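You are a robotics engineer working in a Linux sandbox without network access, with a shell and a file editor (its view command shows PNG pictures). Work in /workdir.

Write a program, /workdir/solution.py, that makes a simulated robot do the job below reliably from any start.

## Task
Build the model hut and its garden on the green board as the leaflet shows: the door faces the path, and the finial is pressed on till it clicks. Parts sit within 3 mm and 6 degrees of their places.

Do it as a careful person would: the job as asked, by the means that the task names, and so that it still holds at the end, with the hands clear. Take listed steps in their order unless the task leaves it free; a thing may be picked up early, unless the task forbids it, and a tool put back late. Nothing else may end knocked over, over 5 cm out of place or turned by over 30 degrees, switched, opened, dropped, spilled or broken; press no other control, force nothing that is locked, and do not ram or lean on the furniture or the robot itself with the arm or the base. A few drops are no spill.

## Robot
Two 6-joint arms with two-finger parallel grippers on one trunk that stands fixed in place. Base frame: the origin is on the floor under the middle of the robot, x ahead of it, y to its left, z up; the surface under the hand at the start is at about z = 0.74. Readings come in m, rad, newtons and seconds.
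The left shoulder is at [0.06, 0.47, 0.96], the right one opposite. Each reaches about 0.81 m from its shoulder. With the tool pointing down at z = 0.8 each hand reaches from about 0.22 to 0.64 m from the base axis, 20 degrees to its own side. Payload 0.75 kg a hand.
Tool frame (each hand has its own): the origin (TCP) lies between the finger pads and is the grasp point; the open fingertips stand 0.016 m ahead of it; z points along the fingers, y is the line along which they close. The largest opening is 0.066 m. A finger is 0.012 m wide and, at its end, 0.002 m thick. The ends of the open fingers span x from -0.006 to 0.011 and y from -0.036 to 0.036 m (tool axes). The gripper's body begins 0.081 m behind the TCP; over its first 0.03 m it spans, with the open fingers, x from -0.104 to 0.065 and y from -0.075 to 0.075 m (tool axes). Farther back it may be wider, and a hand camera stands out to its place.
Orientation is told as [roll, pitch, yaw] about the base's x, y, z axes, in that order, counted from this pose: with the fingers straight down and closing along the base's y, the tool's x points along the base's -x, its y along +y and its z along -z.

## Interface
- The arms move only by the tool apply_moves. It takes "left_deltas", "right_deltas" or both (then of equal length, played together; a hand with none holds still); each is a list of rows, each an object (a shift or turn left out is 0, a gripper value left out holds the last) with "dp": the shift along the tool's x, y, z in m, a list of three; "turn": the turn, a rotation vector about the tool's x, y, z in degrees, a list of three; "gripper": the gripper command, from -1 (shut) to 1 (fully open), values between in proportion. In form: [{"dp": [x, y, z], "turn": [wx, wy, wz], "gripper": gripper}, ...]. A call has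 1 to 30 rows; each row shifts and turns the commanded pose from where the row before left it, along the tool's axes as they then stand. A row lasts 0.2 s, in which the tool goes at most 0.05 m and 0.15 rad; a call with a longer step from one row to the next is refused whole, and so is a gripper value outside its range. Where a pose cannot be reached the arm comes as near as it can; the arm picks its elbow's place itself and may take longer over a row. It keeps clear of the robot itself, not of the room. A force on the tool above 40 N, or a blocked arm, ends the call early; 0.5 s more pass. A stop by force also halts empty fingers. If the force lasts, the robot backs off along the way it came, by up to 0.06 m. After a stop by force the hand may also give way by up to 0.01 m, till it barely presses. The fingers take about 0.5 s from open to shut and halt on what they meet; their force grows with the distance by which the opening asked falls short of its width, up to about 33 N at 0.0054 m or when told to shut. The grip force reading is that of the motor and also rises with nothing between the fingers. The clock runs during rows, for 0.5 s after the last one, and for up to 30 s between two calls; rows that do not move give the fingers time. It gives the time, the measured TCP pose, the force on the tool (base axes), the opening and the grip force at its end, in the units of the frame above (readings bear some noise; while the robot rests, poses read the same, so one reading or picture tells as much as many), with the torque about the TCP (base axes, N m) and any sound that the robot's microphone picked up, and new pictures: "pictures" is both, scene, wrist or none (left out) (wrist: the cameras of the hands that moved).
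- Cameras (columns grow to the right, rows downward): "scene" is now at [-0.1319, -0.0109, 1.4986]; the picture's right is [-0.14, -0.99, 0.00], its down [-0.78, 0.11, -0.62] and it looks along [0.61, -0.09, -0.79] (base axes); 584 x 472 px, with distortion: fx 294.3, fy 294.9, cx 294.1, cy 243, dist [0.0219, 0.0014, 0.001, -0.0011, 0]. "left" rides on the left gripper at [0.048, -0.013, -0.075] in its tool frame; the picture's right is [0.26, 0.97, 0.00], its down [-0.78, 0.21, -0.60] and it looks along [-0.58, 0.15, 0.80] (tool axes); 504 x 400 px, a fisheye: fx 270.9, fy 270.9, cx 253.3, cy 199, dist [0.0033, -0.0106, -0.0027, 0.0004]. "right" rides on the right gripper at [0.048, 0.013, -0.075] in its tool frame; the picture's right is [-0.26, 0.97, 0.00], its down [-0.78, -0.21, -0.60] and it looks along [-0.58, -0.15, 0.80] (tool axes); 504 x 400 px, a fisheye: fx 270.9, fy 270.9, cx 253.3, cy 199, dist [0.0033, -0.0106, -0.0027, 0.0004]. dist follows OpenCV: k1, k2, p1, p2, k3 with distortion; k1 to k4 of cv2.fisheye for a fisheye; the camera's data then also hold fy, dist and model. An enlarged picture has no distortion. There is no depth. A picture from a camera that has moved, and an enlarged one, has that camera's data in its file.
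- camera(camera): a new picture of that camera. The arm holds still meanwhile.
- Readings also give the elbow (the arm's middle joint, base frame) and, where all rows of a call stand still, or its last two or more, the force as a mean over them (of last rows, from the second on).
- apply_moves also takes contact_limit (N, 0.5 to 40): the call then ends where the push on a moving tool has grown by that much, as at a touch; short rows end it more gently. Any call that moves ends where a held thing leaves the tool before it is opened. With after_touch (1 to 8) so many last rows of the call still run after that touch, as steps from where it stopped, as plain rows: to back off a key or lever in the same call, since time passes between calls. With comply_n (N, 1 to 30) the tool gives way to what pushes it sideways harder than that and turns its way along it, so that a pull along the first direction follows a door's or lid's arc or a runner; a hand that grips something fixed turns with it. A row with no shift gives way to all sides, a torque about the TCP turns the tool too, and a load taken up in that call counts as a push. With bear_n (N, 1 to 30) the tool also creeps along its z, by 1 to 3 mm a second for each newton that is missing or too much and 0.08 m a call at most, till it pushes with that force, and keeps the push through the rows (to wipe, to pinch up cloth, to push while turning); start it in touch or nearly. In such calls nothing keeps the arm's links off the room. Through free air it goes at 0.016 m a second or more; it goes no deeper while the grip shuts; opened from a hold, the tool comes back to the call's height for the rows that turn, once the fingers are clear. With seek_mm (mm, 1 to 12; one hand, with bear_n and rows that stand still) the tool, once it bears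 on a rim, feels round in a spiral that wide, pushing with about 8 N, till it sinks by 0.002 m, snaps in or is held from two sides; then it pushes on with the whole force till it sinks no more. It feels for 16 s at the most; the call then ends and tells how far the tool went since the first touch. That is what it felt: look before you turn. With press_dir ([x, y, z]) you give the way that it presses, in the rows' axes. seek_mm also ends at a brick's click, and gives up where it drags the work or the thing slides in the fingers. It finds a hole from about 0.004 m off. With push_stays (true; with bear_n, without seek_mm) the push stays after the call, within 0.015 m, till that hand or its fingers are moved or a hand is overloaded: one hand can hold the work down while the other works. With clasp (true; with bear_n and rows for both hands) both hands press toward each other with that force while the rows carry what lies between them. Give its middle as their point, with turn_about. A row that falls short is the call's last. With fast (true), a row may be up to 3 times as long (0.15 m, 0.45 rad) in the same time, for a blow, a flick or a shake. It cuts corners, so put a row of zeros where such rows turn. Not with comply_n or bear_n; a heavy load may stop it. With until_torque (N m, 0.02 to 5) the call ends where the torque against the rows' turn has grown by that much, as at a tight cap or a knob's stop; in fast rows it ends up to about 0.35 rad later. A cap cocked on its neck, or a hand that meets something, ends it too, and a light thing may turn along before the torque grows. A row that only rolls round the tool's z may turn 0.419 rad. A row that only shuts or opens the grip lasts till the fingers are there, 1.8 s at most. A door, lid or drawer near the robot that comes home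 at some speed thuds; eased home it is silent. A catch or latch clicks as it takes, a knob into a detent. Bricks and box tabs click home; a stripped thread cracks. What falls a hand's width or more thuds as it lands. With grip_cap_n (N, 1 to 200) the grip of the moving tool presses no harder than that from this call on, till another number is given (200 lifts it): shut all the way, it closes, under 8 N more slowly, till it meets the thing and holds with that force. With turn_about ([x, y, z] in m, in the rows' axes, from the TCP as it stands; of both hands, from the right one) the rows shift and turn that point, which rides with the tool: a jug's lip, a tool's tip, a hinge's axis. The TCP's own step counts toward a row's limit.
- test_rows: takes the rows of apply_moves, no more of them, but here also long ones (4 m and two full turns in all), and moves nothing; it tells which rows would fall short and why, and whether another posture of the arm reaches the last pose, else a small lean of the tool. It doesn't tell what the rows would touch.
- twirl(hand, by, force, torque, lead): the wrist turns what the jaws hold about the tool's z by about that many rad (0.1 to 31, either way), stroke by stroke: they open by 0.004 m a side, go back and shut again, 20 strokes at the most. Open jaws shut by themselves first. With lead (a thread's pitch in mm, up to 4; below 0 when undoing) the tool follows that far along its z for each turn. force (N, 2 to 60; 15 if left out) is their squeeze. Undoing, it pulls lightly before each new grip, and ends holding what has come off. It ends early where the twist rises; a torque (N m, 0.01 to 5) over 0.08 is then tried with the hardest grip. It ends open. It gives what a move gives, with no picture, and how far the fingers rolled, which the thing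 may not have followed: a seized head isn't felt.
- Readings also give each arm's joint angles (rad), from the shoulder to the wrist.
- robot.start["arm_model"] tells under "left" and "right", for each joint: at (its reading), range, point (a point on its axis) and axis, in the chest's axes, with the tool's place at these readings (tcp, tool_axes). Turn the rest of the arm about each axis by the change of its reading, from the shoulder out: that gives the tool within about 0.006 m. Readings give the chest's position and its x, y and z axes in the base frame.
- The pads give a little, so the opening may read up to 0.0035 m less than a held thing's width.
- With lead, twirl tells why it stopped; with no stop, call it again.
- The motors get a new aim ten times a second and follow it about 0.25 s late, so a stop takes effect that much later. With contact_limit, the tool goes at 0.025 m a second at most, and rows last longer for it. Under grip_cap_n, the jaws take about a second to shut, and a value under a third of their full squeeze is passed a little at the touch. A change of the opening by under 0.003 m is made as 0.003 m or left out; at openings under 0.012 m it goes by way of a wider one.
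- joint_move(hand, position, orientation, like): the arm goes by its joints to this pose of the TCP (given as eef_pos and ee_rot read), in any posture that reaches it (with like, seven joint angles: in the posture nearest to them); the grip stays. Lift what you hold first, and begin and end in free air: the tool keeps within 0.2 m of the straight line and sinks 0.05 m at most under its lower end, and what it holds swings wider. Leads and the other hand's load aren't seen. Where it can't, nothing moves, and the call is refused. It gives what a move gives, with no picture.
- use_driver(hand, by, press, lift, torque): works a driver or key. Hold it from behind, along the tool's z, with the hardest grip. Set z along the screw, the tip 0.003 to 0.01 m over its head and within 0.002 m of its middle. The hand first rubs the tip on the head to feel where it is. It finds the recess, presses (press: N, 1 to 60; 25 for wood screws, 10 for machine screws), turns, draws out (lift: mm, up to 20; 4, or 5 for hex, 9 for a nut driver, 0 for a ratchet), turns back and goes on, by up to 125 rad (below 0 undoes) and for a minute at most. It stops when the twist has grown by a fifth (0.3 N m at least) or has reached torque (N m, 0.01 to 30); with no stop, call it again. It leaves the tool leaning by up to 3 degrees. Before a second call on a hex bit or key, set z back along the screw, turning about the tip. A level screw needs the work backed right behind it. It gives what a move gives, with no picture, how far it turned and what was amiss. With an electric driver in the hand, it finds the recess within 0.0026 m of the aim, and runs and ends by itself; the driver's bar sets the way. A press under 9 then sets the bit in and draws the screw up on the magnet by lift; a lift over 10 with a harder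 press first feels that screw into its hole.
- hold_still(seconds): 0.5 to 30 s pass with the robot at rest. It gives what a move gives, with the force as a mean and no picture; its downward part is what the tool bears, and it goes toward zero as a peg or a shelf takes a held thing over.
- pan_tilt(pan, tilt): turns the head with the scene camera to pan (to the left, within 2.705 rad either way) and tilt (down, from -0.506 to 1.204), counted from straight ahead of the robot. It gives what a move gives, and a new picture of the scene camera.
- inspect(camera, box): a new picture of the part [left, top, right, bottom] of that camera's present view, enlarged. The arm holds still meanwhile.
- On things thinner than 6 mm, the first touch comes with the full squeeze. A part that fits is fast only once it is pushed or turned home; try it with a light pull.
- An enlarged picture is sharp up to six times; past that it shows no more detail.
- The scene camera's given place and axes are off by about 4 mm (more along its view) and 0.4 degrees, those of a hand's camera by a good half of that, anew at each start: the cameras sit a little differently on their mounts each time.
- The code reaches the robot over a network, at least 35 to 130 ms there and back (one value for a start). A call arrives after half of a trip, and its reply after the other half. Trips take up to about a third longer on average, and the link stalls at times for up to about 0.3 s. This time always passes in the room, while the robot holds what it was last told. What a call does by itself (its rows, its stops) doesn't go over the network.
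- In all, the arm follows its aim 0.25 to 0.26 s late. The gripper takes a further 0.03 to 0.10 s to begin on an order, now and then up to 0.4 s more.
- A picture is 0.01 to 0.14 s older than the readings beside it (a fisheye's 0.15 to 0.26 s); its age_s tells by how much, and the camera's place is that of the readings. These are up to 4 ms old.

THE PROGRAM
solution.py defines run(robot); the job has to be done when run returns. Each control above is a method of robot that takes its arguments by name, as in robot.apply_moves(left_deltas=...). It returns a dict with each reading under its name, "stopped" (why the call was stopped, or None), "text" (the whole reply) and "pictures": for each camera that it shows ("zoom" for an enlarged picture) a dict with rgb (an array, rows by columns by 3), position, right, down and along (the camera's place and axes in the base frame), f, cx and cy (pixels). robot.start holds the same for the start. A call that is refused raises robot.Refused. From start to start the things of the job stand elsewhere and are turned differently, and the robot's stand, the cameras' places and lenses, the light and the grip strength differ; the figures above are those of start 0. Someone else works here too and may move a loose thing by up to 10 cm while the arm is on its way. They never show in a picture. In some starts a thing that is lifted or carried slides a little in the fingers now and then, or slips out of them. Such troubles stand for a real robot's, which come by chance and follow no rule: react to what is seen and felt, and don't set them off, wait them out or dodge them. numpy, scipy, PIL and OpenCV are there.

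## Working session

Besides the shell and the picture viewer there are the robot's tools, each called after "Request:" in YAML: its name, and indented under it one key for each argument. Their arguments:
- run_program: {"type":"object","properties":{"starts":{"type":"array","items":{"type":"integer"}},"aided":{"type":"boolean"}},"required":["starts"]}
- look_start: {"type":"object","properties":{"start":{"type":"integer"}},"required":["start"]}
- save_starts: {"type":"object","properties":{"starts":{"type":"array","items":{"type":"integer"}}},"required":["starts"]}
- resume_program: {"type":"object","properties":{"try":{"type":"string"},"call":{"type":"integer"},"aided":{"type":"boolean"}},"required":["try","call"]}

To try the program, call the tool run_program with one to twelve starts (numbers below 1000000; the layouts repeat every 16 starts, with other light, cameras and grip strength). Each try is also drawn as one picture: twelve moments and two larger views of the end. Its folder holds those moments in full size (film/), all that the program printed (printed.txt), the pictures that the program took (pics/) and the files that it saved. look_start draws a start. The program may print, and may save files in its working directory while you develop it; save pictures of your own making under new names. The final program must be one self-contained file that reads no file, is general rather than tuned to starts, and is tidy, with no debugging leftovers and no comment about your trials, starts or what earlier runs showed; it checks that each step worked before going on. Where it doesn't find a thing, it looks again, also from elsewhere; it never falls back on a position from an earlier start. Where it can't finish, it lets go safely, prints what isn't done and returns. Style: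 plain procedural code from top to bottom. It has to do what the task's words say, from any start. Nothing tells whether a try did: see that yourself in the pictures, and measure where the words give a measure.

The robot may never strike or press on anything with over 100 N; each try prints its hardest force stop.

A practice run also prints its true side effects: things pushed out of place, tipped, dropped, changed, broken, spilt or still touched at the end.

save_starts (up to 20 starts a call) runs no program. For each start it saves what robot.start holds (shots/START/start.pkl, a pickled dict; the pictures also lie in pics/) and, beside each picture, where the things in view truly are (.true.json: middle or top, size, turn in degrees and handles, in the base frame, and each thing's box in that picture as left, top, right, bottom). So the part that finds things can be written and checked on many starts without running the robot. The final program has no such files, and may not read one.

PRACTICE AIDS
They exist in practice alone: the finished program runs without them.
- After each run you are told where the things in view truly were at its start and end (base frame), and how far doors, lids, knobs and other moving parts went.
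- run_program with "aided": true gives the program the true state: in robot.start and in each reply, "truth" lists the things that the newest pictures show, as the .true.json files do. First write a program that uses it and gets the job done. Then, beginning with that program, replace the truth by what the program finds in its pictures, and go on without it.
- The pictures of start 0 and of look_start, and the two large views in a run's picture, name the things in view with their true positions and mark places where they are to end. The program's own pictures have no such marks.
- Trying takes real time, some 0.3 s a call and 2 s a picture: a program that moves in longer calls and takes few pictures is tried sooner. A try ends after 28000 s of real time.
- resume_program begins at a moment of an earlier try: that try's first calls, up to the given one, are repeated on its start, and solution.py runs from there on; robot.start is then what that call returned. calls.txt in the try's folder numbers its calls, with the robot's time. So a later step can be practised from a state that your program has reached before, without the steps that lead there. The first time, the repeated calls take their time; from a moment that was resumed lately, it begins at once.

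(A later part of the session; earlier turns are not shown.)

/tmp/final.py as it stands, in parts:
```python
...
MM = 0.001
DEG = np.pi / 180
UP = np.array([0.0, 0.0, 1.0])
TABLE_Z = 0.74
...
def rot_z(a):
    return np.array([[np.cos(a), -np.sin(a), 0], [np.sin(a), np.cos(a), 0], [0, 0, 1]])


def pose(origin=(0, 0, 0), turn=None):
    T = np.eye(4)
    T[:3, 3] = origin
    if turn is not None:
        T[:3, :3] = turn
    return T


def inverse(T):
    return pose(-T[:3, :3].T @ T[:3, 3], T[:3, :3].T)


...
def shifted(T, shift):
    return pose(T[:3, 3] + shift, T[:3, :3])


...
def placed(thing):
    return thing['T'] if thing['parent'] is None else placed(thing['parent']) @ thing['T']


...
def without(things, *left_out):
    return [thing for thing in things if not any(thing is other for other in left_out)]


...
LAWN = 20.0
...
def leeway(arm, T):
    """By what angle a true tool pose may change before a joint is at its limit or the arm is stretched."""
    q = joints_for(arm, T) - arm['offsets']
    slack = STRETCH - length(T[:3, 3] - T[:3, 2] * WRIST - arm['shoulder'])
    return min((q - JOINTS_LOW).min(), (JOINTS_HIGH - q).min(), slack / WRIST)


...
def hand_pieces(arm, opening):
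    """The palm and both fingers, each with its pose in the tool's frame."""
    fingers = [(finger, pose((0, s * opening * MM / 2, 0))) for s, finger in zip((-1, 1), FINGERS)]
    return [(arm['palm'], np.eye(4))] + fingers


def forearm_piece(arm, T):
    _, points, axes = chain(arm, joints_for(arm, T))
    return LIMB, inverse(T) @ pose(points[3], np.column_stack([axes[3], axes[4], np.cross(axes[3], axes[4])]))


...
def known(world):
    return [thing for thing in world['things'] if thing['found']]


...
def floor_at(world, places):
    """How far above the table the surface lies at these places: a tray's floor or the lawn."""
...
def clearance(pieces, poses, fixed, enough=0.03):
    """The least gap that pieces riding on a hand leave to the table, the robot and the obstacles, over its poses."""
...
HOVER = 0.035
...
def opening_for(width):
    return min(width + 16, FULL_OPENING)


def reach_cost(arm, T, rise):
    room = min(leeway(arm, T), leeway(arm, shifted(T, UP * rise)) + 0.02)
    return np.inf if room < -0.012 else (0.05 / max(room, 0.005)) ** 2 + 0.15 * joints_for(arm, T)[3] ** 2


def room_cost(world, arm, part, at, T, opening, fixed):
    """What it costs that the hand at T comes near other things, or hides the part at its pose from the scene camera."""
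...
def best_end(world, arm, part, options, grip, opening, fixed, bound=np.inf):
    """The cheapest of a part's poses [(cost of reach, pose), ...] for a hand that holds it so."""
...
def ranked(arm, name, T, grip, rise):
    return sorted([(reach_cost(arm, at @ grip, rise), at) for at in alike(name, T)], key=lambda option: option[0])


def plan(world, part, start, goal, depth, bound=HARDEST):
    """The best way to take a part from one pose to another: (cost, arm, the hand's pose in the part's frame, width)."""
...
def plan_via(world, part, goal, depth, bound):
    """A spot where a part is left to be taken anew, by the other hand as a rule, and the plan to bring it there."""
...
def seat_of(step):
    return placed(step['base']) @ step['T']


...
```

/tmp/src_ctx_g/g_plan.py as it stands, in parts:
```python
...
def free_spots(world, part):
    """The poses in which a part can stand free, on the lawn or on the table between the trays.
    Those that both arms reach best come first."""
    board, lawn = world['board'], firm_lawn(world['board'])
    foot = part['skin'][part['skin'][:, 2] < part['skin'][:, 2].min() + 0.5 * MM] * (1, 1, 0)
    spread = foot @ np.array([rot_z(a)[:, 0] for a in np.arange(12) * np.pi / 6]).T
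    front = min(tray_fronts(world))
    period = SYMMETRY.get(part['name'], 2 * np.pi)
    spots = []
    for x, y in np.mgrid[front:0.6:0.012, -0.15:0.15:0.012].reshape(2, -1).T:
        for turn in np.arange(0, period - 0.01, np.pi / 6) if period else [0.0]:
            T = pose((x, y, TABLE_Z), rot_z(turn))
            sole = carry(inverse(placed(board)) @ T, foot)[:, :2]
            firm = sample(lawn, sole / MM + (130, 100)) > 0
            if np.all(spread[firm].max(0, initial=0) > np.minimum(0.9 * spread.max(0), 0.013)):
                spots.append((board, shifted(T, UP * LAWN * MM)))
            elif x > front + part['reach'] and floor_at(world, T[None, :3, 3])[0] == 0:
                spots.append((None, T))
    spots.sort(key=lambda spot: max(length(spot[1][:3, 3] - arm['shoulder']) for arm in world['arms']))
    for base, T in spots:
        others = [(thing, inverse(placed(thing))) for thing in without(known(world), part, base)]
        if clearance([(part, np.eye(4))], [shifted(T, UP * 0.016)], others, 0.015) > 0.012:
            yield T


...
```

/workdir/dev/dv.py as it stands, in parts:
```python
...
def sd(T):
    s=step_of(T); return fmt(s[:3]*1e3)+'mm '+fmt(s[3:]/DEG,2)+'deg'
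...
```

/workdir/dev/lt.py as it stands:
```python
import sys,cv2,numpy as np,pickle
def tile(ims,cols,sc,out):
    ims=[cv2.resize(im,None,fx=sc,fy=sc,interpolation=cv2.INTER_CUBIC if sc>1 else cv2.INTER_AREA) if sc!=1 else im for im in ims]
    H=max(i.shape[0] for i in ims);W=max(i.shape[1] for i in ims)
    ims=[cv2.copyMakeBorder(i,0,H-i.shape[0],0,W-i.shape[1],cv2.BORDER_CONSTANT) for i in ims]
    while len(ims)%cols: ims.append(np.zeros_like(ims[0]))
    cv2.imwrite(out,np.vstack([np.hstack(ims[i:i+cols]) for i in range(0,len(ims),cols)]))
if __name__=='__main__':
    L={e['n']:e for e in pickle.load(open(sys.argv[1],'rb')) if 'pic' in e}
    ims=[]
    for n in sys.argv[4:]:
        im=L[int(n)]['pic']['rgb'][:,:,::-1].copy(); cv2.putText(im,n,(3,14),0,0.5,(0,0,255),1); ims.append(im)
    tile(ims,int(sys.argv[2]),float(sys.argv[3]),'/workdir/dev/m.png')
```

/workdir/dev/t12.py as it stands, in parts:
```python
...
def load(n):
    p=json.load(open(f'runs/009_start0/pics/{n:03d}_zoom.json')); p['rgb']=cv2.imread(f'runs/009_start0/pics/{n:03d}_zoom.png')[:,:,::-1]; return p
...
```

Request:
run_program:
  starts: [2048,2049,2051,2052,2053,2054,2055,2056,2057,2058,2061,2063]

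```text
start 2048: the program ran to its end; ended at 1904 s after 1333 calls; force stops 0; side effects: none; picture: runs/041_start2048/film.png
truly, at the start (base frame, m): green garden board middle [0.44, -0.047, 0.75], turned -86.0 degrees; grooved corner post middle [0.52, 0.345, 0.784], turned -90.0 degrees; grooved corner post middle [0.52, 0.285, 0.784], turned -90.0 degrees; grooved corner post middle [0.52, 0.225, 0.784], turned -90.0 degrees; grooved corner post middle [0.52, 0.165, 0.784], turned -90.0 degrees; plain wall panel middle [0.455, 0.2, 0.779], turned -90.0 degrees; window wall panel middle [0.39, 0.31, 0.779], turned -90.0 degrees; window wall panel middle [0.455, 0.31, 0.779], turned -90.0 degrees; door wall panel middle [0.39, 0.2, 0.779], turned -90.0 degrees; large roof tier middle [0.476, -0.301, 0.765], turned -83.0 degrees; medium roof tier middle [0.312, -0.317, 0.761], turned -83.0 degrees; small roof tier middle [0.296, -0.456, 0.763], turned -83.0 degrees; tree trunk middle [0.538, -0.434, 0.791], turned -83.0 degrees; wide tree crown middle [0.406, -0.452, 0.756], turned -83.0 degrees; small tree crown middle [0.482, -0.441, 0.758], turned -83.0 degrees; rain barrel middle [0.27, 0.31, 0.765], turned -90.0 degrees
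truly, at the end (base frame, m): green garden board middle [0.44, -0.047, 0.75], turned -86.0 degrees; grooved corner post middle [0.427, 0.025, 0.79], turned -87.0 degrees; grooved corner post middle [0.503, 0.03, 0.79], turned 3.0 degrees; grooved corner post middle [0.432, -0.051, 0.79], turned -86.0 degrees; grooved corner post middle [0.508, -0.047, 0.79], turned -176.0 degrees; window wall panel middle [0.471, -0.049, 0.795], turned 3.0 degrees; door wall panel middle [0.429, -0.014, 0.795], turned -86.0 degrees; large roof tier middle [0.467, -0.011, 0.843], turned -162.0 degrees; medium roof tier middle [0.467, -0.011, 0.867], turned 169.0 degrees; small roof tier middle [0.467, -0.011, 0.889], turned -176.0 degrees; tree trunk middle [0.497, -0.134, 0.797], turned -87.0 degrees; wide tree crown middle [0.497, -0.134, 0.817], turned -71.0 degrees; small tree crown middle [0.497, -0.135, 0.843], turned 109.0 degrees; rain barrel middle [0.422, -0.115, 0.771], turned 123.0 degrees; picket fence middle [0.354, 0.04, 0.771], turned 94.0 degrees; picket fence middle [0.362, -0.077, 0.771], turned -86.0 degrees
The hut and its garden are built.

start 2049: the program ran to its end; ended at 2064 s after 1371 calls; force stops 0; side effects: none; picture: runs/041_start2049/film.png
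truly, at the start (base frame, m): green garden board middle [0.452, 0.008, 0.75], turned -8.0 degrees; grooved corner post middle [0.52, 0.395, 0.784], turned -90.0 degrees; grooved corner post middle [0.52, 0.335, 0.784], turned -90.0 degrees; grooved corner post middle [0.52, 0.275, 0.784], turned -90.0 degrees; grooved corner post middle [0.52, 0.215, 0.784], turned -90.0 degrees; plain wall panel middle [0.455, 0.25, 0.779], turned -90.0 degrees; window wall panel middle [0.39, 0.36, 0.779], turned -90.0 degrees; window wall panel middle [0.455, 0.36, 0.779], turned -90.0 degrees; door wall panel middle [0.39, 0.25, 0.779], turned -90.0 degrees; large roof tier middle [0.485, -0.231, 0.765], turned -93.0 degrees; medium roof tier middle [0.32, -0.217, 0.761], turned -93.0 degrees; small roof tier middle [0.28, -0.352, 0.763], turned -93.0 degrees; tree trunk middle [0.523, -0.373, 0.791], turned -93.0 degrees; wide tree crown middle [0.39, -0.367, 0.756], turned -93.0 degrees; small tree crown middle [0.466, -0.37, 0.758], turned -93.0 degrees; rain barrel middle [0.27, 0.36, 0.765], turned -90.0 degrees
truly, at the end (base frame, m): green garden board middle [0.452, 0.008, 0.75], turned -8.0 degrees; grooved corner post middle [0.379, 0.01, 0.79], turned -98.0 degrees; grooved corner post middle [0.389, 0.086, 0.79], turned -98.0 degrees; grooved corner post middle [0.454, 0.0, 0.79], turned -8.0 degrees; window wall panel middle [0.384, 0.048, 0.795], turned -98.0 degrees; door wall panel middle [0.417, 0.005, 0.795], turned -8.0 degrees; large roof tier middle [0.423, 0.043, 0.843], turned 171.0 degrees; medium roof tier middle [0.423, 0.043, 0.867], turned 142.0 degrees; small roof tier middle [0.423, 0.043, 0.889], turned -173.0 degrees; tree trunk middle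 [0.548, 0.047, 0.797], turned -7.0 degrees; wide tree crown middle [0.548, 0.047, 0.817], turned -53.0 degrees; small tree crown middle [0.549, 0.047, 0.843], turned 22.0 degrees; rain barrel middle [0.515, -0.023, 0.771], turned -128.0 degrees; picket fence middle [0.35, -0.058, 0.771], turned -8.0 degrees; picket fence middle [0.465, -0.075, 0.771], turned 172.0 degrees; picket fence middle [0.532, -0.084, 0.771], turned -8.0 degrees
The hut and its garden are built.

start 2051: the program ran to its end; ended at 1788 s after 1236 calls; force stops 0; side effects: none; picture: runs/041_start2051/film.png
truly, at the start (base frame, m): green garden board middle [0.376, -0.059, 0.75], turned -87.0 degrees; grooved corner post middle [0.52, 0.345, 0.784], turned -90.0 degrees; grooved corner post middle [0.52, 0.285, 0.784], turned -90.0 degrees; grooved corner post middle [0.52, 0.225, 0.784], turned -90.0 degrees; grooved corner post middle [0.52, 0.165, 0.784], turned -90.0 degrees; plain wall panel middle [0.455, 0.2, 0.779], turned -90.0 degrees; window wall panel middle [0.39, 0.31, 0.779], turned -90.0 degrees; window wall panel middle [0.455, 0.31, 0.779], turned -90.0 degrees; door wall panel middle [0.39, 0.2, 0.779], turned -90.0 degrees; large roof tier middle [0.485, -0.3, 0.765], turned -90.0 degrees; medium roof tier middle [0.32, -0.295, 0.761], turned -90.0 degrees; small roof tier middle [0.287, -0.431, 0.763], turned -90.0 degrees; tree trunk middle [0.53, -0.44, 0.791], turned -90.0 degrees; wide tree crown middle [0.397, -0.441, 0.756], turned -90.0 degrees; small tree crown middle [0.473, -0.44, 0.758], turned -90.0 degrees; rain barrel middle [0.27, 0.31, 0.765], turned -90.0 degrees
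truly, at the end (base frame, m): green garden board middle [0.376, -0.059, 0.75], turned -87.0 degrees; grooved corner post middle [0.365, 0.014, 0.79], turned -87.0 degrees; grooved corner post middle [0.441, 0.018, 0.79], turned 93.0 degrees; grooved corner post middle [0.368, -0.062, 0.79], turned 3.0 degrees; grooved corner post middle [0.444, -0.059, 0.79], turned -87.0 degrees; window wall panel middle [0.407, -0.06, 0.795], turned 3.0 degrees; door wall panel middle [0.367, -0.025, 0.795], turned -88.0 degrees; large roof tier middle [0.403, -0.022, 0.843], turned -117.0 degrees; medium roof tier middle [0.404, -0.022, 0.867], turned -149.0 degrees; small roof tier middle [0.404, -0.023, 0.889], turned 136.0 degrees; tree trunk middle [0.432, -0.146, 0.797], turned -102.0 degrees; wide tree crown middle [0.431, -0.146, 0.817], turned -87.0 degrees; small tree crown middle [0.432, -0.147, 0.843], turned -88.0 degrees; rain barrel middle [0.358, -0.126, 0.771], turned -42.0 degrees; picket fence middle [0.292, 0.03, 0.771], turned 93.0 degrees; picket fence middle [0.297, -0.087, 0.771], turned 93.0 degrees
The hut and its garden are built.

start 2052: the program ran to its end; ended at 1525 s after 1114 calls; force stops 0; side effects: none; picture: runs/041_start2052/film.png
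truly, at the start (base frame, m): green garden board middle [0.426, 0.034, 0.75], turned -85.0 degrees; grooved corner post middle [0.52, 0.445, 0.784], turned -90.0 degrees; grooved corner post middle [0.52, 0.385, 0.784], turned -90.0 degrees; grooved corner post middle [0.52, 0.325, 0.784], turned -90.0 degrees; grooved corner post middle [0.52, 0.265, 0.784], turned -90.0 degrees; plain wall panel middle [0.455, 0.3, 0.779], turned -90.0 degrees; window wall panel middle [0.39, 0.41, 0.779], turned -90.0 degrees; window wall panel middle [0.455, 0.41, 0.779], turned -90.0 degrees; door wall panel middle [0.39, 0.3, 0.779], turned -90.0 degrees; large roof tier middle [0.498, -0.203, 0.765], turned -91.0 degrees; medium roof tier middle [0.333, -0.196, 0.761], turned -91.0 degrees; small roof tier middle [0.299, -0.332, 0.763], turned -91.0 degrees; tree trunk middle [0.542, -0.343, 0.791], turned -91.0 degrees; wide tree crown middle [0.409, -0.343, 0.756], turned -91.0 degrees; small tree crown middle [0.485, -0.343, 0.758], turned -91.0 degrees; rain barrel middle [0.27, 0.41, 0.765], turned -90.0 degrees
truly, at the end (base frame, m): green garden board middle [0.426, 0.034, 0.75], turned -85.0 degrees; grooved corner post middle [0.411, 0.106, 0.79], turned -176.0 degrees; grooved corner post middle [0.418, 0.031, 0.79], turned -85.0 degrees; grooved corner post middle [0.494, 0.036, 0.79], turned 95.0 degrees; window wall panel middle [0.456, 0.034, 0.795], turned 4.0 degrees; door wall panel middle [0.415, 0.068, 0.795], turned -84.0 degrees; large roof tier middle [0.453, 0.071, 0.843], turned -176.0 degrees; medium roof tier middle [0.453, 0.071, 0.867], turned 154.0 degrees; small roof tier middle [0.453, 0.071, 0.889], turned -161.0 degrees; tree trunk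 middle [0.485, -0.051, 0.797], turned -103.0 degrees; wide tree crown middle [0.486, -0.051, 0.817], turned -161.0 degrees; small tree crown middle [0.485, -0.051, 0.843], turned 147.0 degrees; rain barrel middle [0.409, -0.034, 0.771], turned 50.0 degrees; picket fence middle [0.338, 0.119, 0.771], turned -85.0 degrees; picket fence middle [0.348, 0.003, 0.771], turned 95.0 degrees; picket fence middle [0.354, -0.064, 0.771], turned -85.0 degrees
The hut and its garden are built.

start 2053: the program ran to its end; ended at 1545 s after 1108 calls; force stops 0; side effects: none; picture: runs/041_start2053/film.png
truly, at the start (base frame, m): green garden board middle [0.44, 0.065, 0.75], turned -180.0 degrees; grooved corner post middle [0.52, 0.445, 0.784], turned -90.0 degrees; grooved corner post middle [0.52, 0.385, 0.784], turned -90.0 degrees; grooved corner post middle [0.52, 0.325, 0.784], turned -90.0 degrees; grooved corner post middle [0.52, 0.265, 0.784], turned -90.0 degrees; plain wall panel middle [0.455, 0.3, 0.779], turned -90.0 degrees; window wall panel middle [0.39, 0.41, 0.779], turned -90.0 degrees; window wall panel middle [0.455, 0.41, 0.779], turned -90.0 degrees; door wall panel middle [0.39, 0.3, 0.779], turned -90.0 degrees; large roof tier middle [0.51, -0.216, 0.765], turned -98.0 degrees; medium roof tier middle [0.347, -0.187, 0.761], turned -98.0 degrees; small roof tier middle [0.295, -0.317, 0.763], turned -98.0 degrees; tree trunk middle [0.534, -0.361, 0.791], turned -98.0 degrees; wide tree crown middle [0.403, -0.343, 0.756], turned -98.0 degrees; small tree crown middle [0.478, -0.353, 0.758], turned -98.0 degrees; rain barrel middle [0.27, 0.41, 0.765], turned -90.0 degrees
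truly, at the end (base frame, m): green garden board middle [0.44, 0.065, 0.75], turned -180.0 degrees; grooved corner post middle [0.513, -0.003, 0.79], turned 0.0 degrees; grooved corner post middle [0.437, 0.073, 0.79], turned -89.0 degrees; grooved corner post middle [0.438, -0.003, 0.79], turned 1.0 degrees; plain wall panel middle [0.475, -0.002, 0.795], turned 0.0 degrees; window wall panel middle [0.437, 0.036, 0.795], turned -90.0 degrees; door wall panel middle [0.475, 0.073, 0.795], turned -179.0 degrees; large roof tier middle [0.476, 0.035, 0.843], turned 165.0 degrees; medium roof tier middle [0.476, 0.036, 0.867], turned 163.0 degrees; small roof tier middle [0.475, 0.036, 0.889], turned -158.0 degrees; tree trunk middle [0.35, 0.013, 0.797], turned -74.0 degrees; wide tree crown middle [0.35, 0.013, 0.817], turned 120.0 degrees; small tree crown middle [0.351, 0.013, 0.843], turned 120.0 degrees; rain barrel middle [0.374, 0.087, 0.771], turned 15.0 degrees; picket fence middle [0.531, 0.145, 0.771], turned 1.0 degrees; picket fence middle [0.415, 0.145, 0.771], turned 0.0 degrees
The hut and its garden are built.

start 2054: the program ran to its end; ended at 1629 s after 1174 calls; force stops 0; side effects: none; picture: runs/041_start2054/film.png
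truly, at the start (base frame, m): green garden board middle [0.447, 0.038, 0.75], turned -175.0 degrees; grooved corner post middle [0.62, 0.395, 0.784], turned -90.0 degrees; grooved corner post middle [0.62, 0.335, 0.784], turned -90.0 degrees; grooved corner post middle [0.62, 0.275, 0.784], turned -90.0 degrees; grooved corner post middle [0.62, 0.215, 0.784], turned -90.0 degrees; plain wall panel middle [0.555, 0.25, 0.779], turned -90.0 degrees; window wall panel middle [0.49, 0.36, 0.779], turned -90.0 degrees; window wall panel middle [0.555, 0.36, 0.779], turned -90.0 degrees; door wall panel middle [0.49, 0.25, 0.779], turned -90.0 degrees; large roof tier middle [0.597, -0.267, 0.765], turned -96.0 degrees; medium roof tier middle [0.433, -0.246, 0.761], turned -96.0 degrees; small roof tier middle [0.387, -0.378, 0.763], turned -96.0 degrees; tree trunk middle [0.628, -0.411, 0.791], turned -96.0 degrees; wide tree crown middle [0.495, -0.399, 0.756], turned -96.0 degrees; small tree crown middle [0.571, -0.406, 0.758], turned -96.0 degrees; rain barrel middle [0.37, 0.36, 0.765], turned -90.0 degrees
truly, at the end (base frame, m): green garden board middle [0.447, 0.038, 0.75], turned -175.0 degrees; grooved corner post middle [0.443, 0.046, 0.79], turned -85.0 degrees; grooved corner post middle [0.449, -0.03, 0.79], turned -174.0 degrees; plain wall panel middle [0.487, -0.027, 0.795], turned -175.0 degrees; window wall panel middle [0.446, 0.008, 0.795], turned -85.0 degrees; door wall panel middle [0.481, 0.049, 0.795], turned -175.0 degrees; large roof tier middle [0.484, 0.012, 0.843], turned -160.0 degrees; medium roof tier middle [0.484, 0.012, 0.867], turned 157.0 degrees; small roof tier middle [0.483, 0.013, 0.889], turned -176.0 degrees;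 tree trunk middle [0.361, -0.021, 0.797], turned -85.0 degrees; wide tree crown middle [0.362, -0.022, 0.817], turned -55.0 degrees; small tree crown middle [0.362, -0.021, 0.843], turned -71.0 degrees; rain barrel middle [0.38, 0.054, 0.771], turned 5.0 degrees; picket fence middle [0.532, 0.125, 0.771], turned 5.0 degrees; picket fence middle [0.415, 0.115, 0.771], turned 5.0 degrees; picket fence middle [0.348, 0.11, 0.771], turned -175.0 degrees
The hut and its garden are built.

start 2055: the program ran to its end; ended at 1782 s after 1204 calls; force stops 0; side effects: none; picture: runs/041_start2055/film.png
truly, at the start (base frame, m): green garden board middle [0.507, 0.002, 0.75], turned -89.0 degrees; grooved corner post middle [0.62, 0.395, 0.784], turned -90.0 degrees; grooved corner post middle [0.62, 0.335, 0.784], turned -90.0 degrees; grooved corner post middle [0.62, 0.275, 0.784], turned -90.0 degrees; grooved corner post middle [0.62, 0.215, 0.784], turned -90.0 degrees; plain wall panel middle [0.555, 0.25, 0.779], turned -90.0 degrees; window wall panel middle [0.49, 0.36, 0.779], turned -90.0 degrees; window wall panel middle [0.555, 0.36, 0.779], turned -90.0 degrees; door wall panel middle [0.49, 0.25, 0.779], turned -90.0 degrees; large roof tier middle [0.596, -0.268, 0.765], turned -97.0 degrees; medium roof tier middle [0.433, -0.244, 0.761], turned -97.0 degrees; small roof tier middle [0.385, -0.376, 0.763], turned -97.0 degrees; tree trunk middle [0.625, -0.412, 0.791], turned -97.0 degrees; wide tree crown middle [0.493, -0.398, 0.756], turned -97.0 degrees; small tree crown middle [0.568, -0.406, 0.758], turned -97.0 degrees; rain barrel middle [0.37, 0.36, 0.765], turned -90.0 degrees
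truly, at the end (base frame, m): green garden board middle [0.478, 0.009, 0.75], turned -85.0 degrees; grooved corner post middle [0.464, 0.081, 0.79], turned -86.0 degrees; grooved corner post middle [0.54, 0.088, 0.79], turned -85.0 degrees; grooved corner post middle [0.471, 0.006, 0.79], turned -176.0 degrees; grooved corner post middle [0.547, 0.012, 0.79], turned -85.0 degrees; window wall panel middle [0.509, 0.009, 0.795], turned 4.0 degrees; door wall panel middle [0.468, 0.044, 0.795], turned -85.0 degrees; large roof tier middle [0.505, 0.048, 0.843], turned -142.0 degrees; medium roof tier middle [0.505, 0.048, 0.867], turned -176.0 degrees; small roof tier middle [0.504, 0.048, 0.889], turned 170.0 degrees; tree trunk middle [0.537, -0.076, 0.797], turned -86.0 degrees; wide tree crown middle [0.537, -0.077, 0.817], turned -176.0 degrees; small tree crown middle [0.537, -0.076, 0.843], turned -10.0 degrees; rain barrel middle [0.462, -0.058, 0.771], turned 49.0 degrees; picket fence middle [0.391, 0.095, 0.771], turned -85.0 degrees; picket fence middle [0.401, -0.022, 0.771], turned 95.0 degrees
The hut and its garden are built.

start 2056: the program ran to its end; ended at 2134 s after 1421 calls; force stops 0; side effects: none; picture: runs/041_start2056/film.png
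truly, at the start (base frame, m): green garden board middle [0.446, 0.058, 0.75], turned -2.0 degrees; grooved corner post middle [0.573, 0.445, 0.784], turned -91.0 degrees; grooved corner post middle [0.573, 0.385, 0.784], turned -91.0 degrees; grooved corner post middle [0.572, 0.325, 0.784], turned -91.0 degrees; grooved corner post middle [0.571, 0.265, 0.784], turned -91.0 degrees; plain wall panel middle [0.506, 0.301, 0.779], turned -91.0 degrees; window wall panel middle [0.443, 0.412, 0.779], turned -91.0 degrees; window wall panel middle [0.508, 0.411, 0.779], turned -91.0 degrees; door wall panel middle [0.441, 0.302, 0.779], turned -91.0 degrees; large roof tier middle [0.555, -0.201, 0.765], turned -101.0 degrees; medium roof tier middle [0.394, -0.163, 0.761], turned -101.0 degrees; small roof tier middle [0.335, -0.29, 0.763], turned -101.0 degrees; tree trunk middle [0.571, -0.347, 0.791], turned -101.0 degrees; wide tree crown middle [0.441, -0.321, 0.756], turned -101.0 degrees; small tree crown middle [0.516, -0.336, 0.758], turned -101.0 degrees; rain barrel middle [0.323, 0.414, 0.765], turned -91.0 degrees
truly, at the end (base frame, m): green garden board middle [0.424, 0.034, 0.75], turned -2.0 degrees; grooved corner post middle [0.351, 0.027, 0.79], turned 178.0 degrees; grooved corner post middle [0.353, 0.104, 0.79], turned 179.0 degrees; grooved corner post middle [0.427, 0.025, 0.79], turned -92.0 degrees; window wall panel middle [0.352, 0.065, 0.795], turned -91.0 degrees; door wall panel middle [0.389, 0.026, 0.795], turned -2.0 degrees; large roof tier middle [0.39, 0.065, 0.843], turned -167.0 degrees; medium roof tier middle [0.39, 0.065, 0.867], turned 178.0 degrees; small roof tier middle [0.39, 0.065, 0.889], turned 163.0 degrees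; tree trunk middle [0.515, 0.083, 0.797], turned 28.0 degrees; wide tree crown middle [0.516, 0.083, 0.817], turned 104.0 degrees; small tree crown middle [0.515, 0.083, 0.843], turned 89.0 degrees; rain barrel middle [0.489, 0.01, 0.771], turned -3.0 degrees; picket fence middle [0.331, -0.044, 0.771], turned -1.0 degrees; picket fence middle [0.447, -0.047, 0.771], turned -2.0 degrees; picket fence middle [0.513, -0.049, 0.771], turned -1.0 degrees
The hut and its garden are built.

start 2057: the program ran to its end; ended at 2056 s after 1436 calls; force stops 0; side effects: none; picture: runs/041_start2057/film.png
truly, at the start (base frame, m): green garden board middle [0.423, -0.109, 0.75], turned -15.0 degrees; grooved corner post middle [0.52, 0.295, 0.784], turned -90.0 degrees; grooved corner post middle [0.52, 0.235, 0.784], turned -90.0 degrees; grooved corner post middle [0.52, 0.175, 0.784], turned -90.0 degrees; grooved corner post middle [0.52, 0.115, 0.784], turned -90.0 degrees; plain wall panel middle [0.455, 0.15, 0.779], turned -90.0 degrees; window wall panel middle [0.39, 0.26, 0.779], turned -90.0 degrees; window wall panel middle [0.455, 0.26, 0.779], turned -90.0 degrees; door wall panel middle [0.39, 0.15, 0.779], turned -90.0 degrees; large roof tier middle [0.479, -0.353, 0.765], turned -80.0 degrees; medium roof tier middle [0.316, -0.377, 0.761], turned -80.0 degrees; small roof tier middle [0.307, -0.516, 0.763], turned -80.0 degrees; tree trunk middle [0.548, -0.482, 0.791], turned -80.0 degrees; wide tree crown middle [0.417, -0.507, 0.756], turned -80.0 degrees; small tree crown middle [0.492, -0.492, 0.758], turned -80.0 degrees; rain barrel middle [0.27, 0.26, 0.765], turned -90.0 degrees
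truly, at the end (base frame, m): green garden board middle [0.423, -0.109, 0.75], turned -15.0 degrees; grooved corner post middle [0.351, -0.098, 0.79], turned -15.0 degrees; grooved corner post middle [0.371, -0.024, 0.79], turned -15.0 degrees; grooved corner post middle [0.424, -0.117, 0.79], turned -105.0 degrees; window wall panel middle [0.361, -0.061, 0.795], turned -105.0 degrees; door wall panel middle [0.388, -0.108, 0.795], turned -14.0 degrees; large roof tier middle [0.398, -0.07, 0.843], turned -92.0 degrees; medium roof tier middle [0.398, -0.07, 0.867], turned -30.0 degrees; small roof tier middle [0.398, -0.07, 0.889], turned 136.0 degrees; wide tree crown middle [0.524, -0.082, 0.817], turned -91.0 degrees; small tree crown middle [0.524, -0.082, 0.843], turned 180.0 degrees; rain barrel middle [0.482, -0.147, 0.771], turned -164.0 degrees; picket fence middle [0.314, -0.163, 0.771], turned -15.0 degrees; picket fence middle [0.426, -0.192, 0.771], turned 165.0 degrees; picket fence middle [0.492, -0.21, 0.771], turned -15.0 degrees; roof finial middle [0.398, -0.07, 0.909], turned -135.0 degrees
The hut and its garden are built.

start 2058: the program ran to its end; ended at 2167 s after 1491 calls; force stops 0; side effects: none; picture: runs/041_start2058/film.png
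truly, at the start (base frame, m): green garden board middle [0.484, 0.0, 0.75], turned 26.0 degrees; grooved corner post middle [0.57, 0.395, 0.784], turned -90.0 degrees; grooved corner post middle [0.57, 0.335, 0.784], turned -90.0 degrees; grooved corner post middle [0.57, 0.275, 0.784], turned -90.0 degrees; grooved corner post middle [0.57, 0.215, 0.784], turned -90.0 degrees; plain wall panel middle [0.505, 0.25, 0.779], turned -90.0 degrees; window wall panel middle [0.44, 0.36, 0.779], turned -90.0 degrees; window wall panel middle [0.505, 0.36, 0.779], turned -90.0 degrees; door wall panel middle [0.44, 0.25, 0.779], turned -90.0 degrees; large roof tier middle [0.533, -0.247, 0.765], turned -87.0 degrees; medium roof tier middle [0.368, -0.25, 0.761], turned -87.0 degrees; small roof tier middle [0.341, -0.387, 0.763], turned -87.0 degrees; tree trunk middle [0.584, -0.385, 0.791], turned -87.0 degrees; wide tree crown middle [0.452, -0.392, 0.756], turned -87.0 degrees; small tree crown middle [0.527, -0.388, 0.758], turned -87.0 degrees; rain barrel middle [0.32, 0.36, 0.765], turned -90.0 degrees
truly, at the end (base frame, m): green garden board middle [0.457, 0.009, 0.75], turned 6.0 degrees; grooved corner post middle [0.385, -0.007, 0.79], turned -84.0 degrees; grooved corner post middle [0.377, 0.07, 0.79], turned -84.0 degrees; grooved corner post middle [0.461, 0.002, 0.79], turned -83.0 degrees; window wall panel middle [0.382, 0.032, 0.795], turned -84.0 degrees; door wall panel middle [0.424, -0.002, 0.795], turned 6.0 degrees; large roof tier middle [0.42, 0.036, 0.843], turned -174.0 degrees; medium roof tier middle [0.42, 0.036, 0.867], turned -160.0 degrees; small roof tier middle [0.419, 0.037, 0.889], turned 156.0 degrees; tree trunk middle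 [0.541, 0.07, 0.797], turned -20.0 degrees; wide tree crown middle [0.541, 0.07, 0.817], turned 111.0 degrees; small tree crown middle [0.541, 0.07, 0.843], turned -24.0 degrees; rain barrel middle [0.525, -0.006, 0.771], turned -72.0 degrees; picket fence middle [0.374, -0.08, 0.771], turned -174.0 degrees; picket fence middle [0.491, -0.067, 0.771], turned 6.0 degrees; picket fence middle [0.557, -0.061, 0.771], turned 6.0 degrees
The hut and its garden are built.

start 2061: the program ran to its end; ended at 2057 s after 1461 calls; force stops 0; side effects: none; picture: runs/041_start2061/film.png
truly, at the start (base frame, m): green garden board middle [0.397, -0.088, 0.75], turned -91.0 degrees; grooved corner post middle [0.52, 0.295, 0.784], turned -90.0 degrees; grooved corner post middle [0.52, 0.235, 0.784], turned -90.0 degrees; grooved corner post middle [0.52, 0.175, 0.784], turned -90.0 degrees; grooved corner post middle [0.52, 0.115, 0.784], turned -90.0 degrees; plain wall panel middle [0.455, 0.15, 0.779], turned -90.0 degrees; window wall panel middle [0.39, 0.26, 0.779], turned -90.0 degrees; window wall panel middle [0.455, 0.26, 0.779], turned -90.0 degrees; door wall panel middle [0.39, 0.15, 0.779], turned -90.0 degrees; large roof tier middle [0.489, -0.349, 0.765], turned -94.0 degrees; medium roof tier middle [0.325, -0.333, 0.761], turned -94.0 degrees; small roof tier middle [0.283, -0.467, 0.763], turned -94.0 degrees; tree trunk middle [0.525, -0.492, 0.791], turned -94.0 degrees; wide tree crown middle [0.393, -0.484, 0.756], turned -94.0 degrees; small tree crown middle [0.468, -0.488, 0.758], turned -94.0 degrees; rain barrel middle [0.27, 0.26, 0.765], turned -90.0 degrees
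truly, at the end (base frame, m): green garden board middle [0.397, -0.089, 0.75], turned -91.0 degrees; grooved corner post middle [0.391, -0.015, 0.79], turned 88.0 degrees; grooved corner post middle [0.467, -0.017, 0.79], turned -91.0 degrees; grooved corner post middle [0.389, -0.092, 0.79], turned -91.0 degrees; grooved corner post middle [0.465, -0.093, 0.79], turned -1.0 degrees; window wall panel middle [0.428, -0.093, 0.795], turned -2.0 degrees; door wall panel middle [0.39, -0.054, 0.795], turned -91.0 degrees; large roof tier middle [0.428, -0.054, 0.843], turned -106.0 degrees; medium roof tier middle [0.428, -0.054, 0.867], turned -92.0 degrees; small roof tier middle [0.428, -0.055, 0.889], turned 119.0 degrees; tree trunk middle [0.447, -0.18, 0.797], turned -92.0 degrees; wide tree crown middle [0.446, -0.18, 0.817], turned -59.0 degrees; small tree crown middle [0.447, -0.18, 0.843], turned 104.0 degrees; rain barrel middle [0.374, -0.154, 0.771], turned 91.0 degrees; picket fence middle [0.319, 0.006, 0.771], turned 89.0 degrees; picket fence middle [0.317, -0.112, 0.771], turned 89.0 degrees
The hut and its garden are built.

start 2063: the program ran to its end; ended at 2193 s after 1434 calls; force stops 0; side effects: none; picture: runs/041_start2063/film.png
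truly, at the start (base frame, m): green garden board middle [0.521, 0.099, 0.75], turned 11.0 degrees; grooved corner post middle [0.62, 0.495, 0.784], turned -90.0 degrees; grooved corner post middle [0.62, 0.435, 0.784], turned -90.0 degrees; grooved corner post middle [0.62, 0.375, 0.784], turned -90.0 degrees; grooved corner post middle [0.62, 0.315, 0.784], turned -90.0 degrees; plain wall panel middle [0.555, 0.35, 0.779], turned -90.0 degrees; window wall panel middle [0.49, 0.46, 0.779], turned -90.0 degrees; window wall panel middle [0.555, 0.46, 0.779], turned -90.0 degrees; door wall panel middle [0.49, 0.35, 0.779], turned -90.0 degrees; large roof tier middle [0.595, -0.156, 0.765], turned -93.0 degrees; medium roof tier middle [0.431, -0.141, 0.761], turned -93.0 degrees; small roof tier middle [0.39, -0.275, 0.763], turned -93.0 degrees; tree trunk middle [0.632, -0.298, 0.791], turned -93.0 degrees; wide tree crown middle [0.499, -0.291, 0.756], turned -93.0 degrees; small tree crown middle [0.575, -0.295, 0.758], turned -93.0 degrees; rain barrel middle [0.37, 0.46, 0.765], turned -90.0 degrees
truly, at the end (base frame, m): green garden board middle [0.5, 0.091, 0.75], turned -13.0 degrees; grooved corner post middle [0.427, 0.099, 0.79], turned 78.0 degrees; grooved corner post middle [0.443, 0.174, 0.79], turned 77.0 degrees; grooved corner post middle [0.503, 0.082, 0.79], turned -103.0 degrees; window wall panel middle [0.435, 0.137, 0.795], turned -103.0 degrees; door wall panel middle [0.463, 0.091, 0.795], turned -13.0 degrees; large roof tier middle [0.472, 0.13, 0.844], turned -121.0 degrees; medium roof tier middle [0.471, 0.129, 0.868], turned -167.0 degrees; small roof tier middle [0.471, 0.129, 0.89], turned 179.0 degrees; tree trunk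 middle [0.599, 0.123, 0.797], turned -27.0 degrees; wide tree crown middle [0.598, 0.123, 0.817], turned 168.0 degrees; small tree crown middle [0.598, 0.123, 0.843], turned -102.0 degrees; rain barrel middle [0.559, 0.056, 0.771], turned 156.0 degrees; picket fence middle [0.392, 0.034, 0.771], turned 167.0 degrees; picket fence middle [0.506, 0.008, 0.771], turned 167.0 degrees; picket fence middle [0.571, -0.007, 0.771], turned -13.0 degrees
The hut and its garden are built.
```

```bash
cd /workdir; python3 dev/s.py 041 | cut -c1-230 | grep -v "^    goal\|^    slide"; grep -h " END" runs/041_start2063/log.txt | cut -c1-500; du -sh runs
```

```text
2048 po po po pov po2 do wiv wi wi pl la me sm fiP tr wi sm fe fev fe fe bav ba | t1904  OK
2049 po po po po do wi wi pl la me sm fiP trv tr wiv wi smv sm fe fev fe fev fe bav ba | t2064 la[2.0 0.6 0.1] me[1.8 0.5 0.2] OK
2051 po po po2 po do wi wi pl la me sm fiP tr wi sm fe fe fe bav ba | t1788  OK
    65 c341 L window wall/-36: s2 F76 True [0.1 0.3 0.5]
    173 c1038 L fence/-24: s1 True [0.3 -0.0 0.3] {!FAIL}
2052 po po po po do wi wi pl la me sm fiP tr wi sm fe fe fe ba | t1525  OK
2053 po po po po do wi wi pl la me sm fiP tr wi sm fe fe fe ba | t1545  OK
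2054 po pov po po po do wi wi plv pl la me sm fiP tr wi sm fe fe fe ba | t1629  OK
2055 bo0 po po po po do wi wi pl la0 la me sm fiP tr wi sm fe fe fe bav ba | t1782 sm[1.7 -0.0 0.2] fi[1.7 -0.5 0.3] OK
    97 c554 R large roof/-30: GRASPFAIL w44.0 <103 seek True large roof[570.1 -292.3 744.5][-0.2 -0.2 -102.4]> {!FAIL}
2056 bo0 po po po po do wi wi pl la me sm fiP trv tr wiv wi smv sm fe fev fe fev fe bav ba | t2134  OK
    242 c1236 R fence/-24: s2 True [0.2 -0.1 0.4] {!FAIL}
2057 po po pov po po do2 wiv wi wi pl la me sm fiP tr wi sm0 sm fev fe2 fev fe fe bav ba | t2056  OK
    169 c952 R small crown/-12: F172 GRASPFAIL w55.9 <177 seek True small crown[448.7 -439.0 744.0][-0.0 -0.0 -0.0]> {!FAIL}
2058 bo0 po po po po do wi wi pl la me sm fiP trv tr wiv wi smv sm fev fe3 fev fe fev fe bav ba0 ba | t2167  OK
    251 c1392 R barrel/-42: F254 GRASPFAIL w42.0 <258 seek True barrel[264.6 -37.1 740.0][-0.0 -0.0 -0.0]> {!FAIL}
2061 po po po pov po do wiv wi wi pl la me sm0 sm fiP tr wi0 wi sm fe3 fev fe fe bav ba0 ba | t2057  OK
    122 c723 R small roof/-12: {stopped in row 7 (right hand): the held thing left the tool; the comma} LIFTFAIL <127 seek True small roof[281.7 -467.9 744.0][0.0 0.0 -93.7]> {!FAIL}
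    150 c936 R wide crown/-12: {stopped in row 6 (right hand): the held thing left the tool; the comma} False [271.9 77.1 0.6] <158 seek True wide crown[374.7 -497.5 744.0][-0.0 -0.0 -0.0]> {!FAIL}
    221 c1357 R barrel/-12: F224 GRASPFAIL w41.9 F229 F232 <234 seek True barrel[216.9 -8.4 740.0][0.0 -0.0 -0.0]> {!FAIL}
2063 bo0 bo0 bo0 po po po po do wi wi pl la me sm fiP trv tr wiv wi smv sm fe fev fe fe bav ba | t2193 la[1.9 0.9 0.3] OK
    241 c1331 R barrel/-42: s2 True [0.2 0.3 0.2] F253
261 c1434 t2193 END po[0.1 0.0 0.2] po[0.2 -0.0 0.2] po[0.1 -0.0 0.1] po[0.0 0.0 0.0] do[0.3 0.2 0.1] wi[0.0 -0.0 0.0] wi[0.1 0.1 0.4] pl[0.0 -0.0 0.0] la[1.9 0.9 0.3] me[1.3 1.0 0.5] sm[1.1 1.0 0.6] fi[1.2 0.3 0.8] tr[0.2 0.4 0.6] wi[1.0 0.4 0.3] sm[1.2 0.8 0.5] fe[0.5 0.0 0.6] fe[0.5 -0.1 0.2] fe[0.3 0.1 0.1] ba[0.5 -0.1 0.9]
68G	runs
```

```bash
cd /workdir; df -h /workdir | tail -1; for d in runs/0[0-2]*_start* runs/03[0-8]_start*; do rm -rf $d/pics $d/*.jpg $d/k*.pkl; done; du -sh runs; df -h /workdir | tail -1; grep -n "slide\|draw_near\|push_back\|seek.*board\|grasp.*board" runs/041_start2063/log.txt | cut -c1-110; grep -n -B1 -A3 '!FAIL' runs/041_start2051/log.txt runs/041_start2056/log.txt | cut -c1-130
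```

```text
/dev/vda        252G   70G   12G  86% /
45G	runs
/dev/vda        252G   47G   36G  57% /
26:25 c59 t149 > draw_near [524.8 104.2 739.9][-0.0 -0.0 11.8]
27:25 c59 t149 > grasp left board tilt 0
39:27 c75 t201 > slide left[459.8 104.2 739.9][-0.0 -0.0 -12.2]
40:27 c79 t212 < slide None [461.3 109.7 740.0][0.0 0.0 -11.8]
43:27 c82 t222 > seek board[461 110 740]
45:28 c83 t222 < seek True board[458.1 111.8 740.0][0.0 -0.0 -10.3]
46:28 c83 t222 > grasp left board tilt 0
55:30 c96 t269 > slide left[459.8 104.2 739.9][-0.0 -0.0 -12.2]
56:30 c100 t275 < slide None [460.9 106.6 740.0][0.0 0.0 -12.1]
59:30 c103 t284 > seek board[461 107 740]
61:31 c104 t284 < seek True board[461.8 106.4 740.0][0.0 -0.0 -11.9]
62:31 c104 t284 > grasp left board tilt 0
72:33 c118 t333 > slide left[459.8 104.2 739.9][-0.0 -0.0 -12.2]
73:33 c122 t339 < slide None [461.7 106.4 740.0][0.0 0.0 -12.0]
76:33 c125 t348 > seek board[462 106 740]
78:34 c126 t348 < seek True board[462.0 106.1 740.0][0.0 -0.0 -11.9]
79:34 c126 t348 < draw_near None [462.0 106.1 740.0][0.0 -0.0 -11.9]
1083:248 c1385 t2098 > push_back [461.5 106.6 740.0][-0.1 0.1 -11.8]
1084:248 c1389 t2111 > slide left[509.8 104.8 739.9][-0.1 0.1 -11.8]
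1085:248 c1393 t2121 < slide None [506.3 103.9 740.0][0.0 0.0 -12.2]
1088:248 c1397 t2134 > seek board[506 104 740]
1094:253 c1403 t2134 < seek True board[502.4 97.5 740.0][-0.0 0.0 -12.0]
1095:253 c1403 t2134 < push_back None [502.4 97.5 740.0][-0.0 0.0 -12.0]
1097:253 c1404 t2146 > seek board[502 98 740]
1099:254 c1405 t2146 < seek True board[502.4 97.6 740.0][-0.0 0.0 -12.1]
runs/041_start2051/log.txt-860-180 c1084 t1534 DUMP barrel
runs/041_start2051/log.txt:861:180 c1084 t1534 !FAIL
runs/041_start2051/log.txt-862-180 c1084 t1534 DUMP barrel
runs/041_start2051/log.txt-863-180 c1084 t1534 > grasp left barrel tilt -54
runs/041_start2051/log.txt-864-181 c1090 t1576 fit ['l', 'l', 's'] True 0.4s barrel 0.87/166 [0.4 -0.1 0.0][0.0 0.0 0.1] |
--
runs/041_start2056/log.txt-1016-249 c1286 t1924 DUMP barrel
runs/041_start2056/log.txt:1017:249 c1286 t1924 !FAIL
runs/041_start2056/log.txt-1018-249 c1286 t1924 DUMP barrel
runs/041_start2056/log.txt-1019-249 c1286 t1924 > grasp left barrel tilt -18
runs/041_start2056/log.txt-1020-250 c1292 t1951 fit ['l', 'l', 's'] True 0.5s barrel 0.88/168 [0.2 0.0 0.0][0.0 0.0 0.1] |
```

```bash
cd /workdir; cat > dev/p11.py <<'E'
exec(open('/workdir/dev/dv.py').read())
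def detail(w,part,start,goal,depth,bound=200):
    c,arm,G,width=plan(w,part,start,goal,depth,bound)
    if arm is None: return 'none'
    fixed=[(t,inverse(placed(t))) for t in without(known(w),part)]
    at=best_end(w,arm,part,ranked(arm,part['name'],goal,G,depth+0.02),G,opening_for(width),fixed)[1]
    palm,*fingers=hand_pieces(arm,opening_for(width)); T=at@G; poses=[shifted(T,UP*r) for r in (0,0.015,0.035)]
    gp=min((clearance([palm,forearm_piece(arm,T)],poses,[f],0.035),f[0]['name']) for f in fixed); gf=min((clearance(fingers,poses,[f],0.012),f[0]['name']) for f in fixed)
    return '%.1f %s tilt %.0f start reach %.1f room %.1f | goal reach %.1f (lee %.3f) room %.1f palm %.1f %s fing %.1f %s'%(c,arm['name'],np.arcsin(G[2,0])/DEG,reach_cost(arm,start@G,HOVER),room_cost(w,arm,part,start,start@G,opening_for(width),fixed),reach_cost(arm,at@G,depth+0.02),leeway(arm,at@G),room_cost(w,arm,part,at,at@G,opening_for(width),fixed),gp[0]*1e3,gp[1],gf[0]*1e3,gf[1])
if __name__=='__main__':
  for f in sys.argv[1:]:
    w=pickle.load(open('/workdir/runs/'+f,'rb')); st=[s for s in w['steps'] if s['part'] is None][0]; part=[p for p in w['parts'] if p['name']==st['name'] and not any(p is s['part'] for s in w['steps'])][0]
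    print(f,st['name'],sd(placed(w['board'])))
    print(' direct',detail(w,part,placed(part),seat_of(st),st['depth']))
    print(' seat  ',detail(w,part,seat_of(st),seat_of(st),st['depth']))
    spot,first=plan_via(w,part,seat_of(st),st['depth'],60)
    if spot is not None: print(' via',sd(spot),'\n   ',detail(w,part,placed(part),spot,0),'\n   ',detail(w,part,spot,seat_of(st),st['depth']))
E
python3 dev/p11.py 041_start2051/w1084.pkl 041_start2056/w1286.pkl $(cd runs; grep "DUMP barrel" 041_start2063/log.txt | head -1 | awk '{print "041_start2063/w" substr($2,2) ".pkl"}')
```

```text
041_start2051/w1084.pkl barrel [374.2 -57.5 739.8]mm [0.00 0.14 -87.30]deg
 direct 29.4 left tilt -42 start reach 0.1 room 0.1 | goal reach 16.6 (lee 0.012) room 11.9 palm 9.0 medium roof fing 0.9 large roof
 seat   2.1 right tilt -12 start reach 0.0 room 1.2 | goal reach 0.0 (lee 0.338) room 1.2 palm 12.8 small roof fing 7.0 large roof
 via [581.4 -30.0 740.0]mm [0.00 0.00 0.00]deg 
    25.1 left tilt -54 start reach 0.4 room 0.4 | goal reach 2.3 (lee 0.034) room 20.8 palm 3.3 large roof fing 12.0 board 
    3.4 right tilt -42 start reach 0.6 room 0.6 | goal reach 0.3 (lee 0.390) room 1.1 palm 17.5 fence fing 6.1 large roof
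041_start2056/w1286.pkl barrel [422.6 33.3 739.8]mm [0.04 -0.08 -1.55]deg
 direct none
 seat   2.4 right tilt -36 start reach 0.1 room 0.7 | goal reach 0.1 (lee 0.206) room 0.7 palm 18.8 medium roof fing 5.3 large roof
 via [523.5 6.0 760.0]mm [0.00 0.00 0.00]deg 
    39.8 left tilt -18 start reach 0.0 room 0.1 | goal reach 2.6 (lee 0.031) room 37.1 palm 2.2 medium roof fing 5.1 small crown 
    2.3 right tilt -36 start reach 0.1 room 0.7 | goal reach 0.1 (lee 0.206) room 0.7 palm 18.8 medium roof fing 5.3 large roof
041_start2063/w1288.pkl barrel [461.5 106.5 740.0]mm [-0.06 0.07 -11.81]deg
 direct none
 seat   13.9 right tilt -42 start reach 0.6 room 6.0 | goal reach 0.6 (lee 0.064) room 6.0 palm 7.9 small roof fing 1.3 large roof
 via [360.6 -18.0 740.0]mm [0.00 0.00 0.00]deg 
    0.3 left tilt -6 start reach 0.0 room 0.1 | goal reach 0.1 (lee 0.172) room 0.1 palm 31.9 large roof fing 12.0 board 
    7.6 right tilt -42 start reach 0.1 room 0.1 | goal reach 0.6 (lee 0.064) room 6.0 palm 7.9 small roof fing 1.3 large roof
```

```bash
cd /workdir; python3 - <<'E'
p='src/g_plan.py'; s=open(p).read()
s=s.replace('''    """The poses in which a part can stand free, on the lawn or on the table between the trays.
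''','''    """The poses in which a part can stand free: on the lawn, in a tray or on the table between the trays.
''')
s=s.replace("np.mgrid[front:0.6:0.012, -0.15:0.15:0.012]","np.mgrid[front:0.6:0.012, -0.204:0.21:0.012]")
s=s.replace('''        for turn in np.arange(0, period - 0.01, np.pi / 6) if period else [0.0]:
            T = pose((x, y, TABLE_Z), rot_z(turn))
''','''        floor = floor_at(world, np.array([(x, y, TABLE_Z)]))[0]
        for turn in np.arange(0, period - 0.01, np.pi / 6) if period else [0.0]:
            T = pose((x, y, TABLE_Z), rot_z(turn))
''')
s=s.replace('''            elif x > front + part['reach'] and floor_at(world, T[None, :3, 3])[0] == 0:
                spots.append((None, T))
''','''            elif x > front + part['reach'] and floor < LAWN * MM:
                spots.append((None, shifted(T, UP * floor)))
''')
s=s.replace("if clearance([(part, np.eye(4))], [shifted(T, UP * 0.016)], others, 0.015) > 0.012:","if clearance([(part, np.eye(4))], [shifted(T, UP * 0.016)], others, 0.015) > 0.012:")
open(p,'w').write(s)
E
sed -n '/^def free_spots/,/^def plan_via/p' src/g_plan.py; sed -n '/^def clearance/,/^def carried/p' src/f_move.py
```

```text
def free_spots(world, part):
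    """The poses in which a part can stand free: on the lawn, in a tray or on the table between the trays.
    Those that both arms reach best come first."""
    board, lawn = world['board'], firm_lawn(world['board'])
    foot = part['skin'][part['skin'][:, 2] < part['skin'][:, 2].min() + 0.5 * MM] * (1, 1, 0)
    spread = foot @ np.array([rot_z(a)[:, 0] for a in np.arange(12) * np.pi / 6]).T
    front = min(tray_fronts(world))
    period = SYMMETRY.get(part['name'], 2 * np.pi)
    spots = []
    for x, y in np.mgrid[front:0.6:0.012, -0.204:0.21:0.012].reshape(2, -1).T:
        floor = floor_at(world, np.array([(x, y, TABLE_Z)]))[0]
        for turn in np.arange(0, period - 0.01, np.pi / 6) if period else [0.0]:
            T = pose((x, y, TABLE_Z), rot_z(turn))
            sole = carry(inverse(placed(board)) @ T, foot)[:, :2]
            firm = sample(lawn, sole / MM + (130, 100)) > 0
            if np.all(spread[firm].max(0, initial=0) > np.minimum(0.9 * spread.max(0), 0.013)):
                spots.append((board, shifted(T, UP * LAWN * MM)))
            elif x > front + part['reach'] and floor < LAWN * MM:
                spots.append((None, shifted(T, UP * floor)))
    spots.sort(key=lambda spot: max(length(spot[1][:3, 3] - arm['shoulder']) for arm in world['arms']))
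    for base, T in spots:
        others = [(thing, inverse(placed(thing))) for thing in without(known(world), part, base)]
        if clearance([(part, np.eye(4))], [shifted(T, UP * 0.016)], others, 0.015) > 0.012:
            yield T


def plan_via(world, part, goal, depth, bound):
def clearance(pieces, poses, fixed, enough=0.03):
    """The least gap that pieces riding on a hand leave to the table, the robot and the obstacles, over its poses."""
    middles = np.array([carry(inverse(back), form['middle']) for form, back in fixed]).reshape(-1, 3)
    reaches = np.array([form['reach'] for form, _ in fixed])
    for T in poses:
        for piece, at in pieces:
            here = T @ at
            points = carry(here, piece['skin'])
            enough = min(enough, points[:, 2].min() - TABLE_Z, (points[:, ::2] - PLINTH).max(1).min())
            for k in np.flatnonzero(length(middles - carry(here, piece['middle'])) < reaches + piece['reach'] + enough):
                enough = gap_between(piece, fixed[k][0], fixed[k][1] @ here, enough)
            if enough < -0.002:
                return enough
    return enough


def carried(arm):
```

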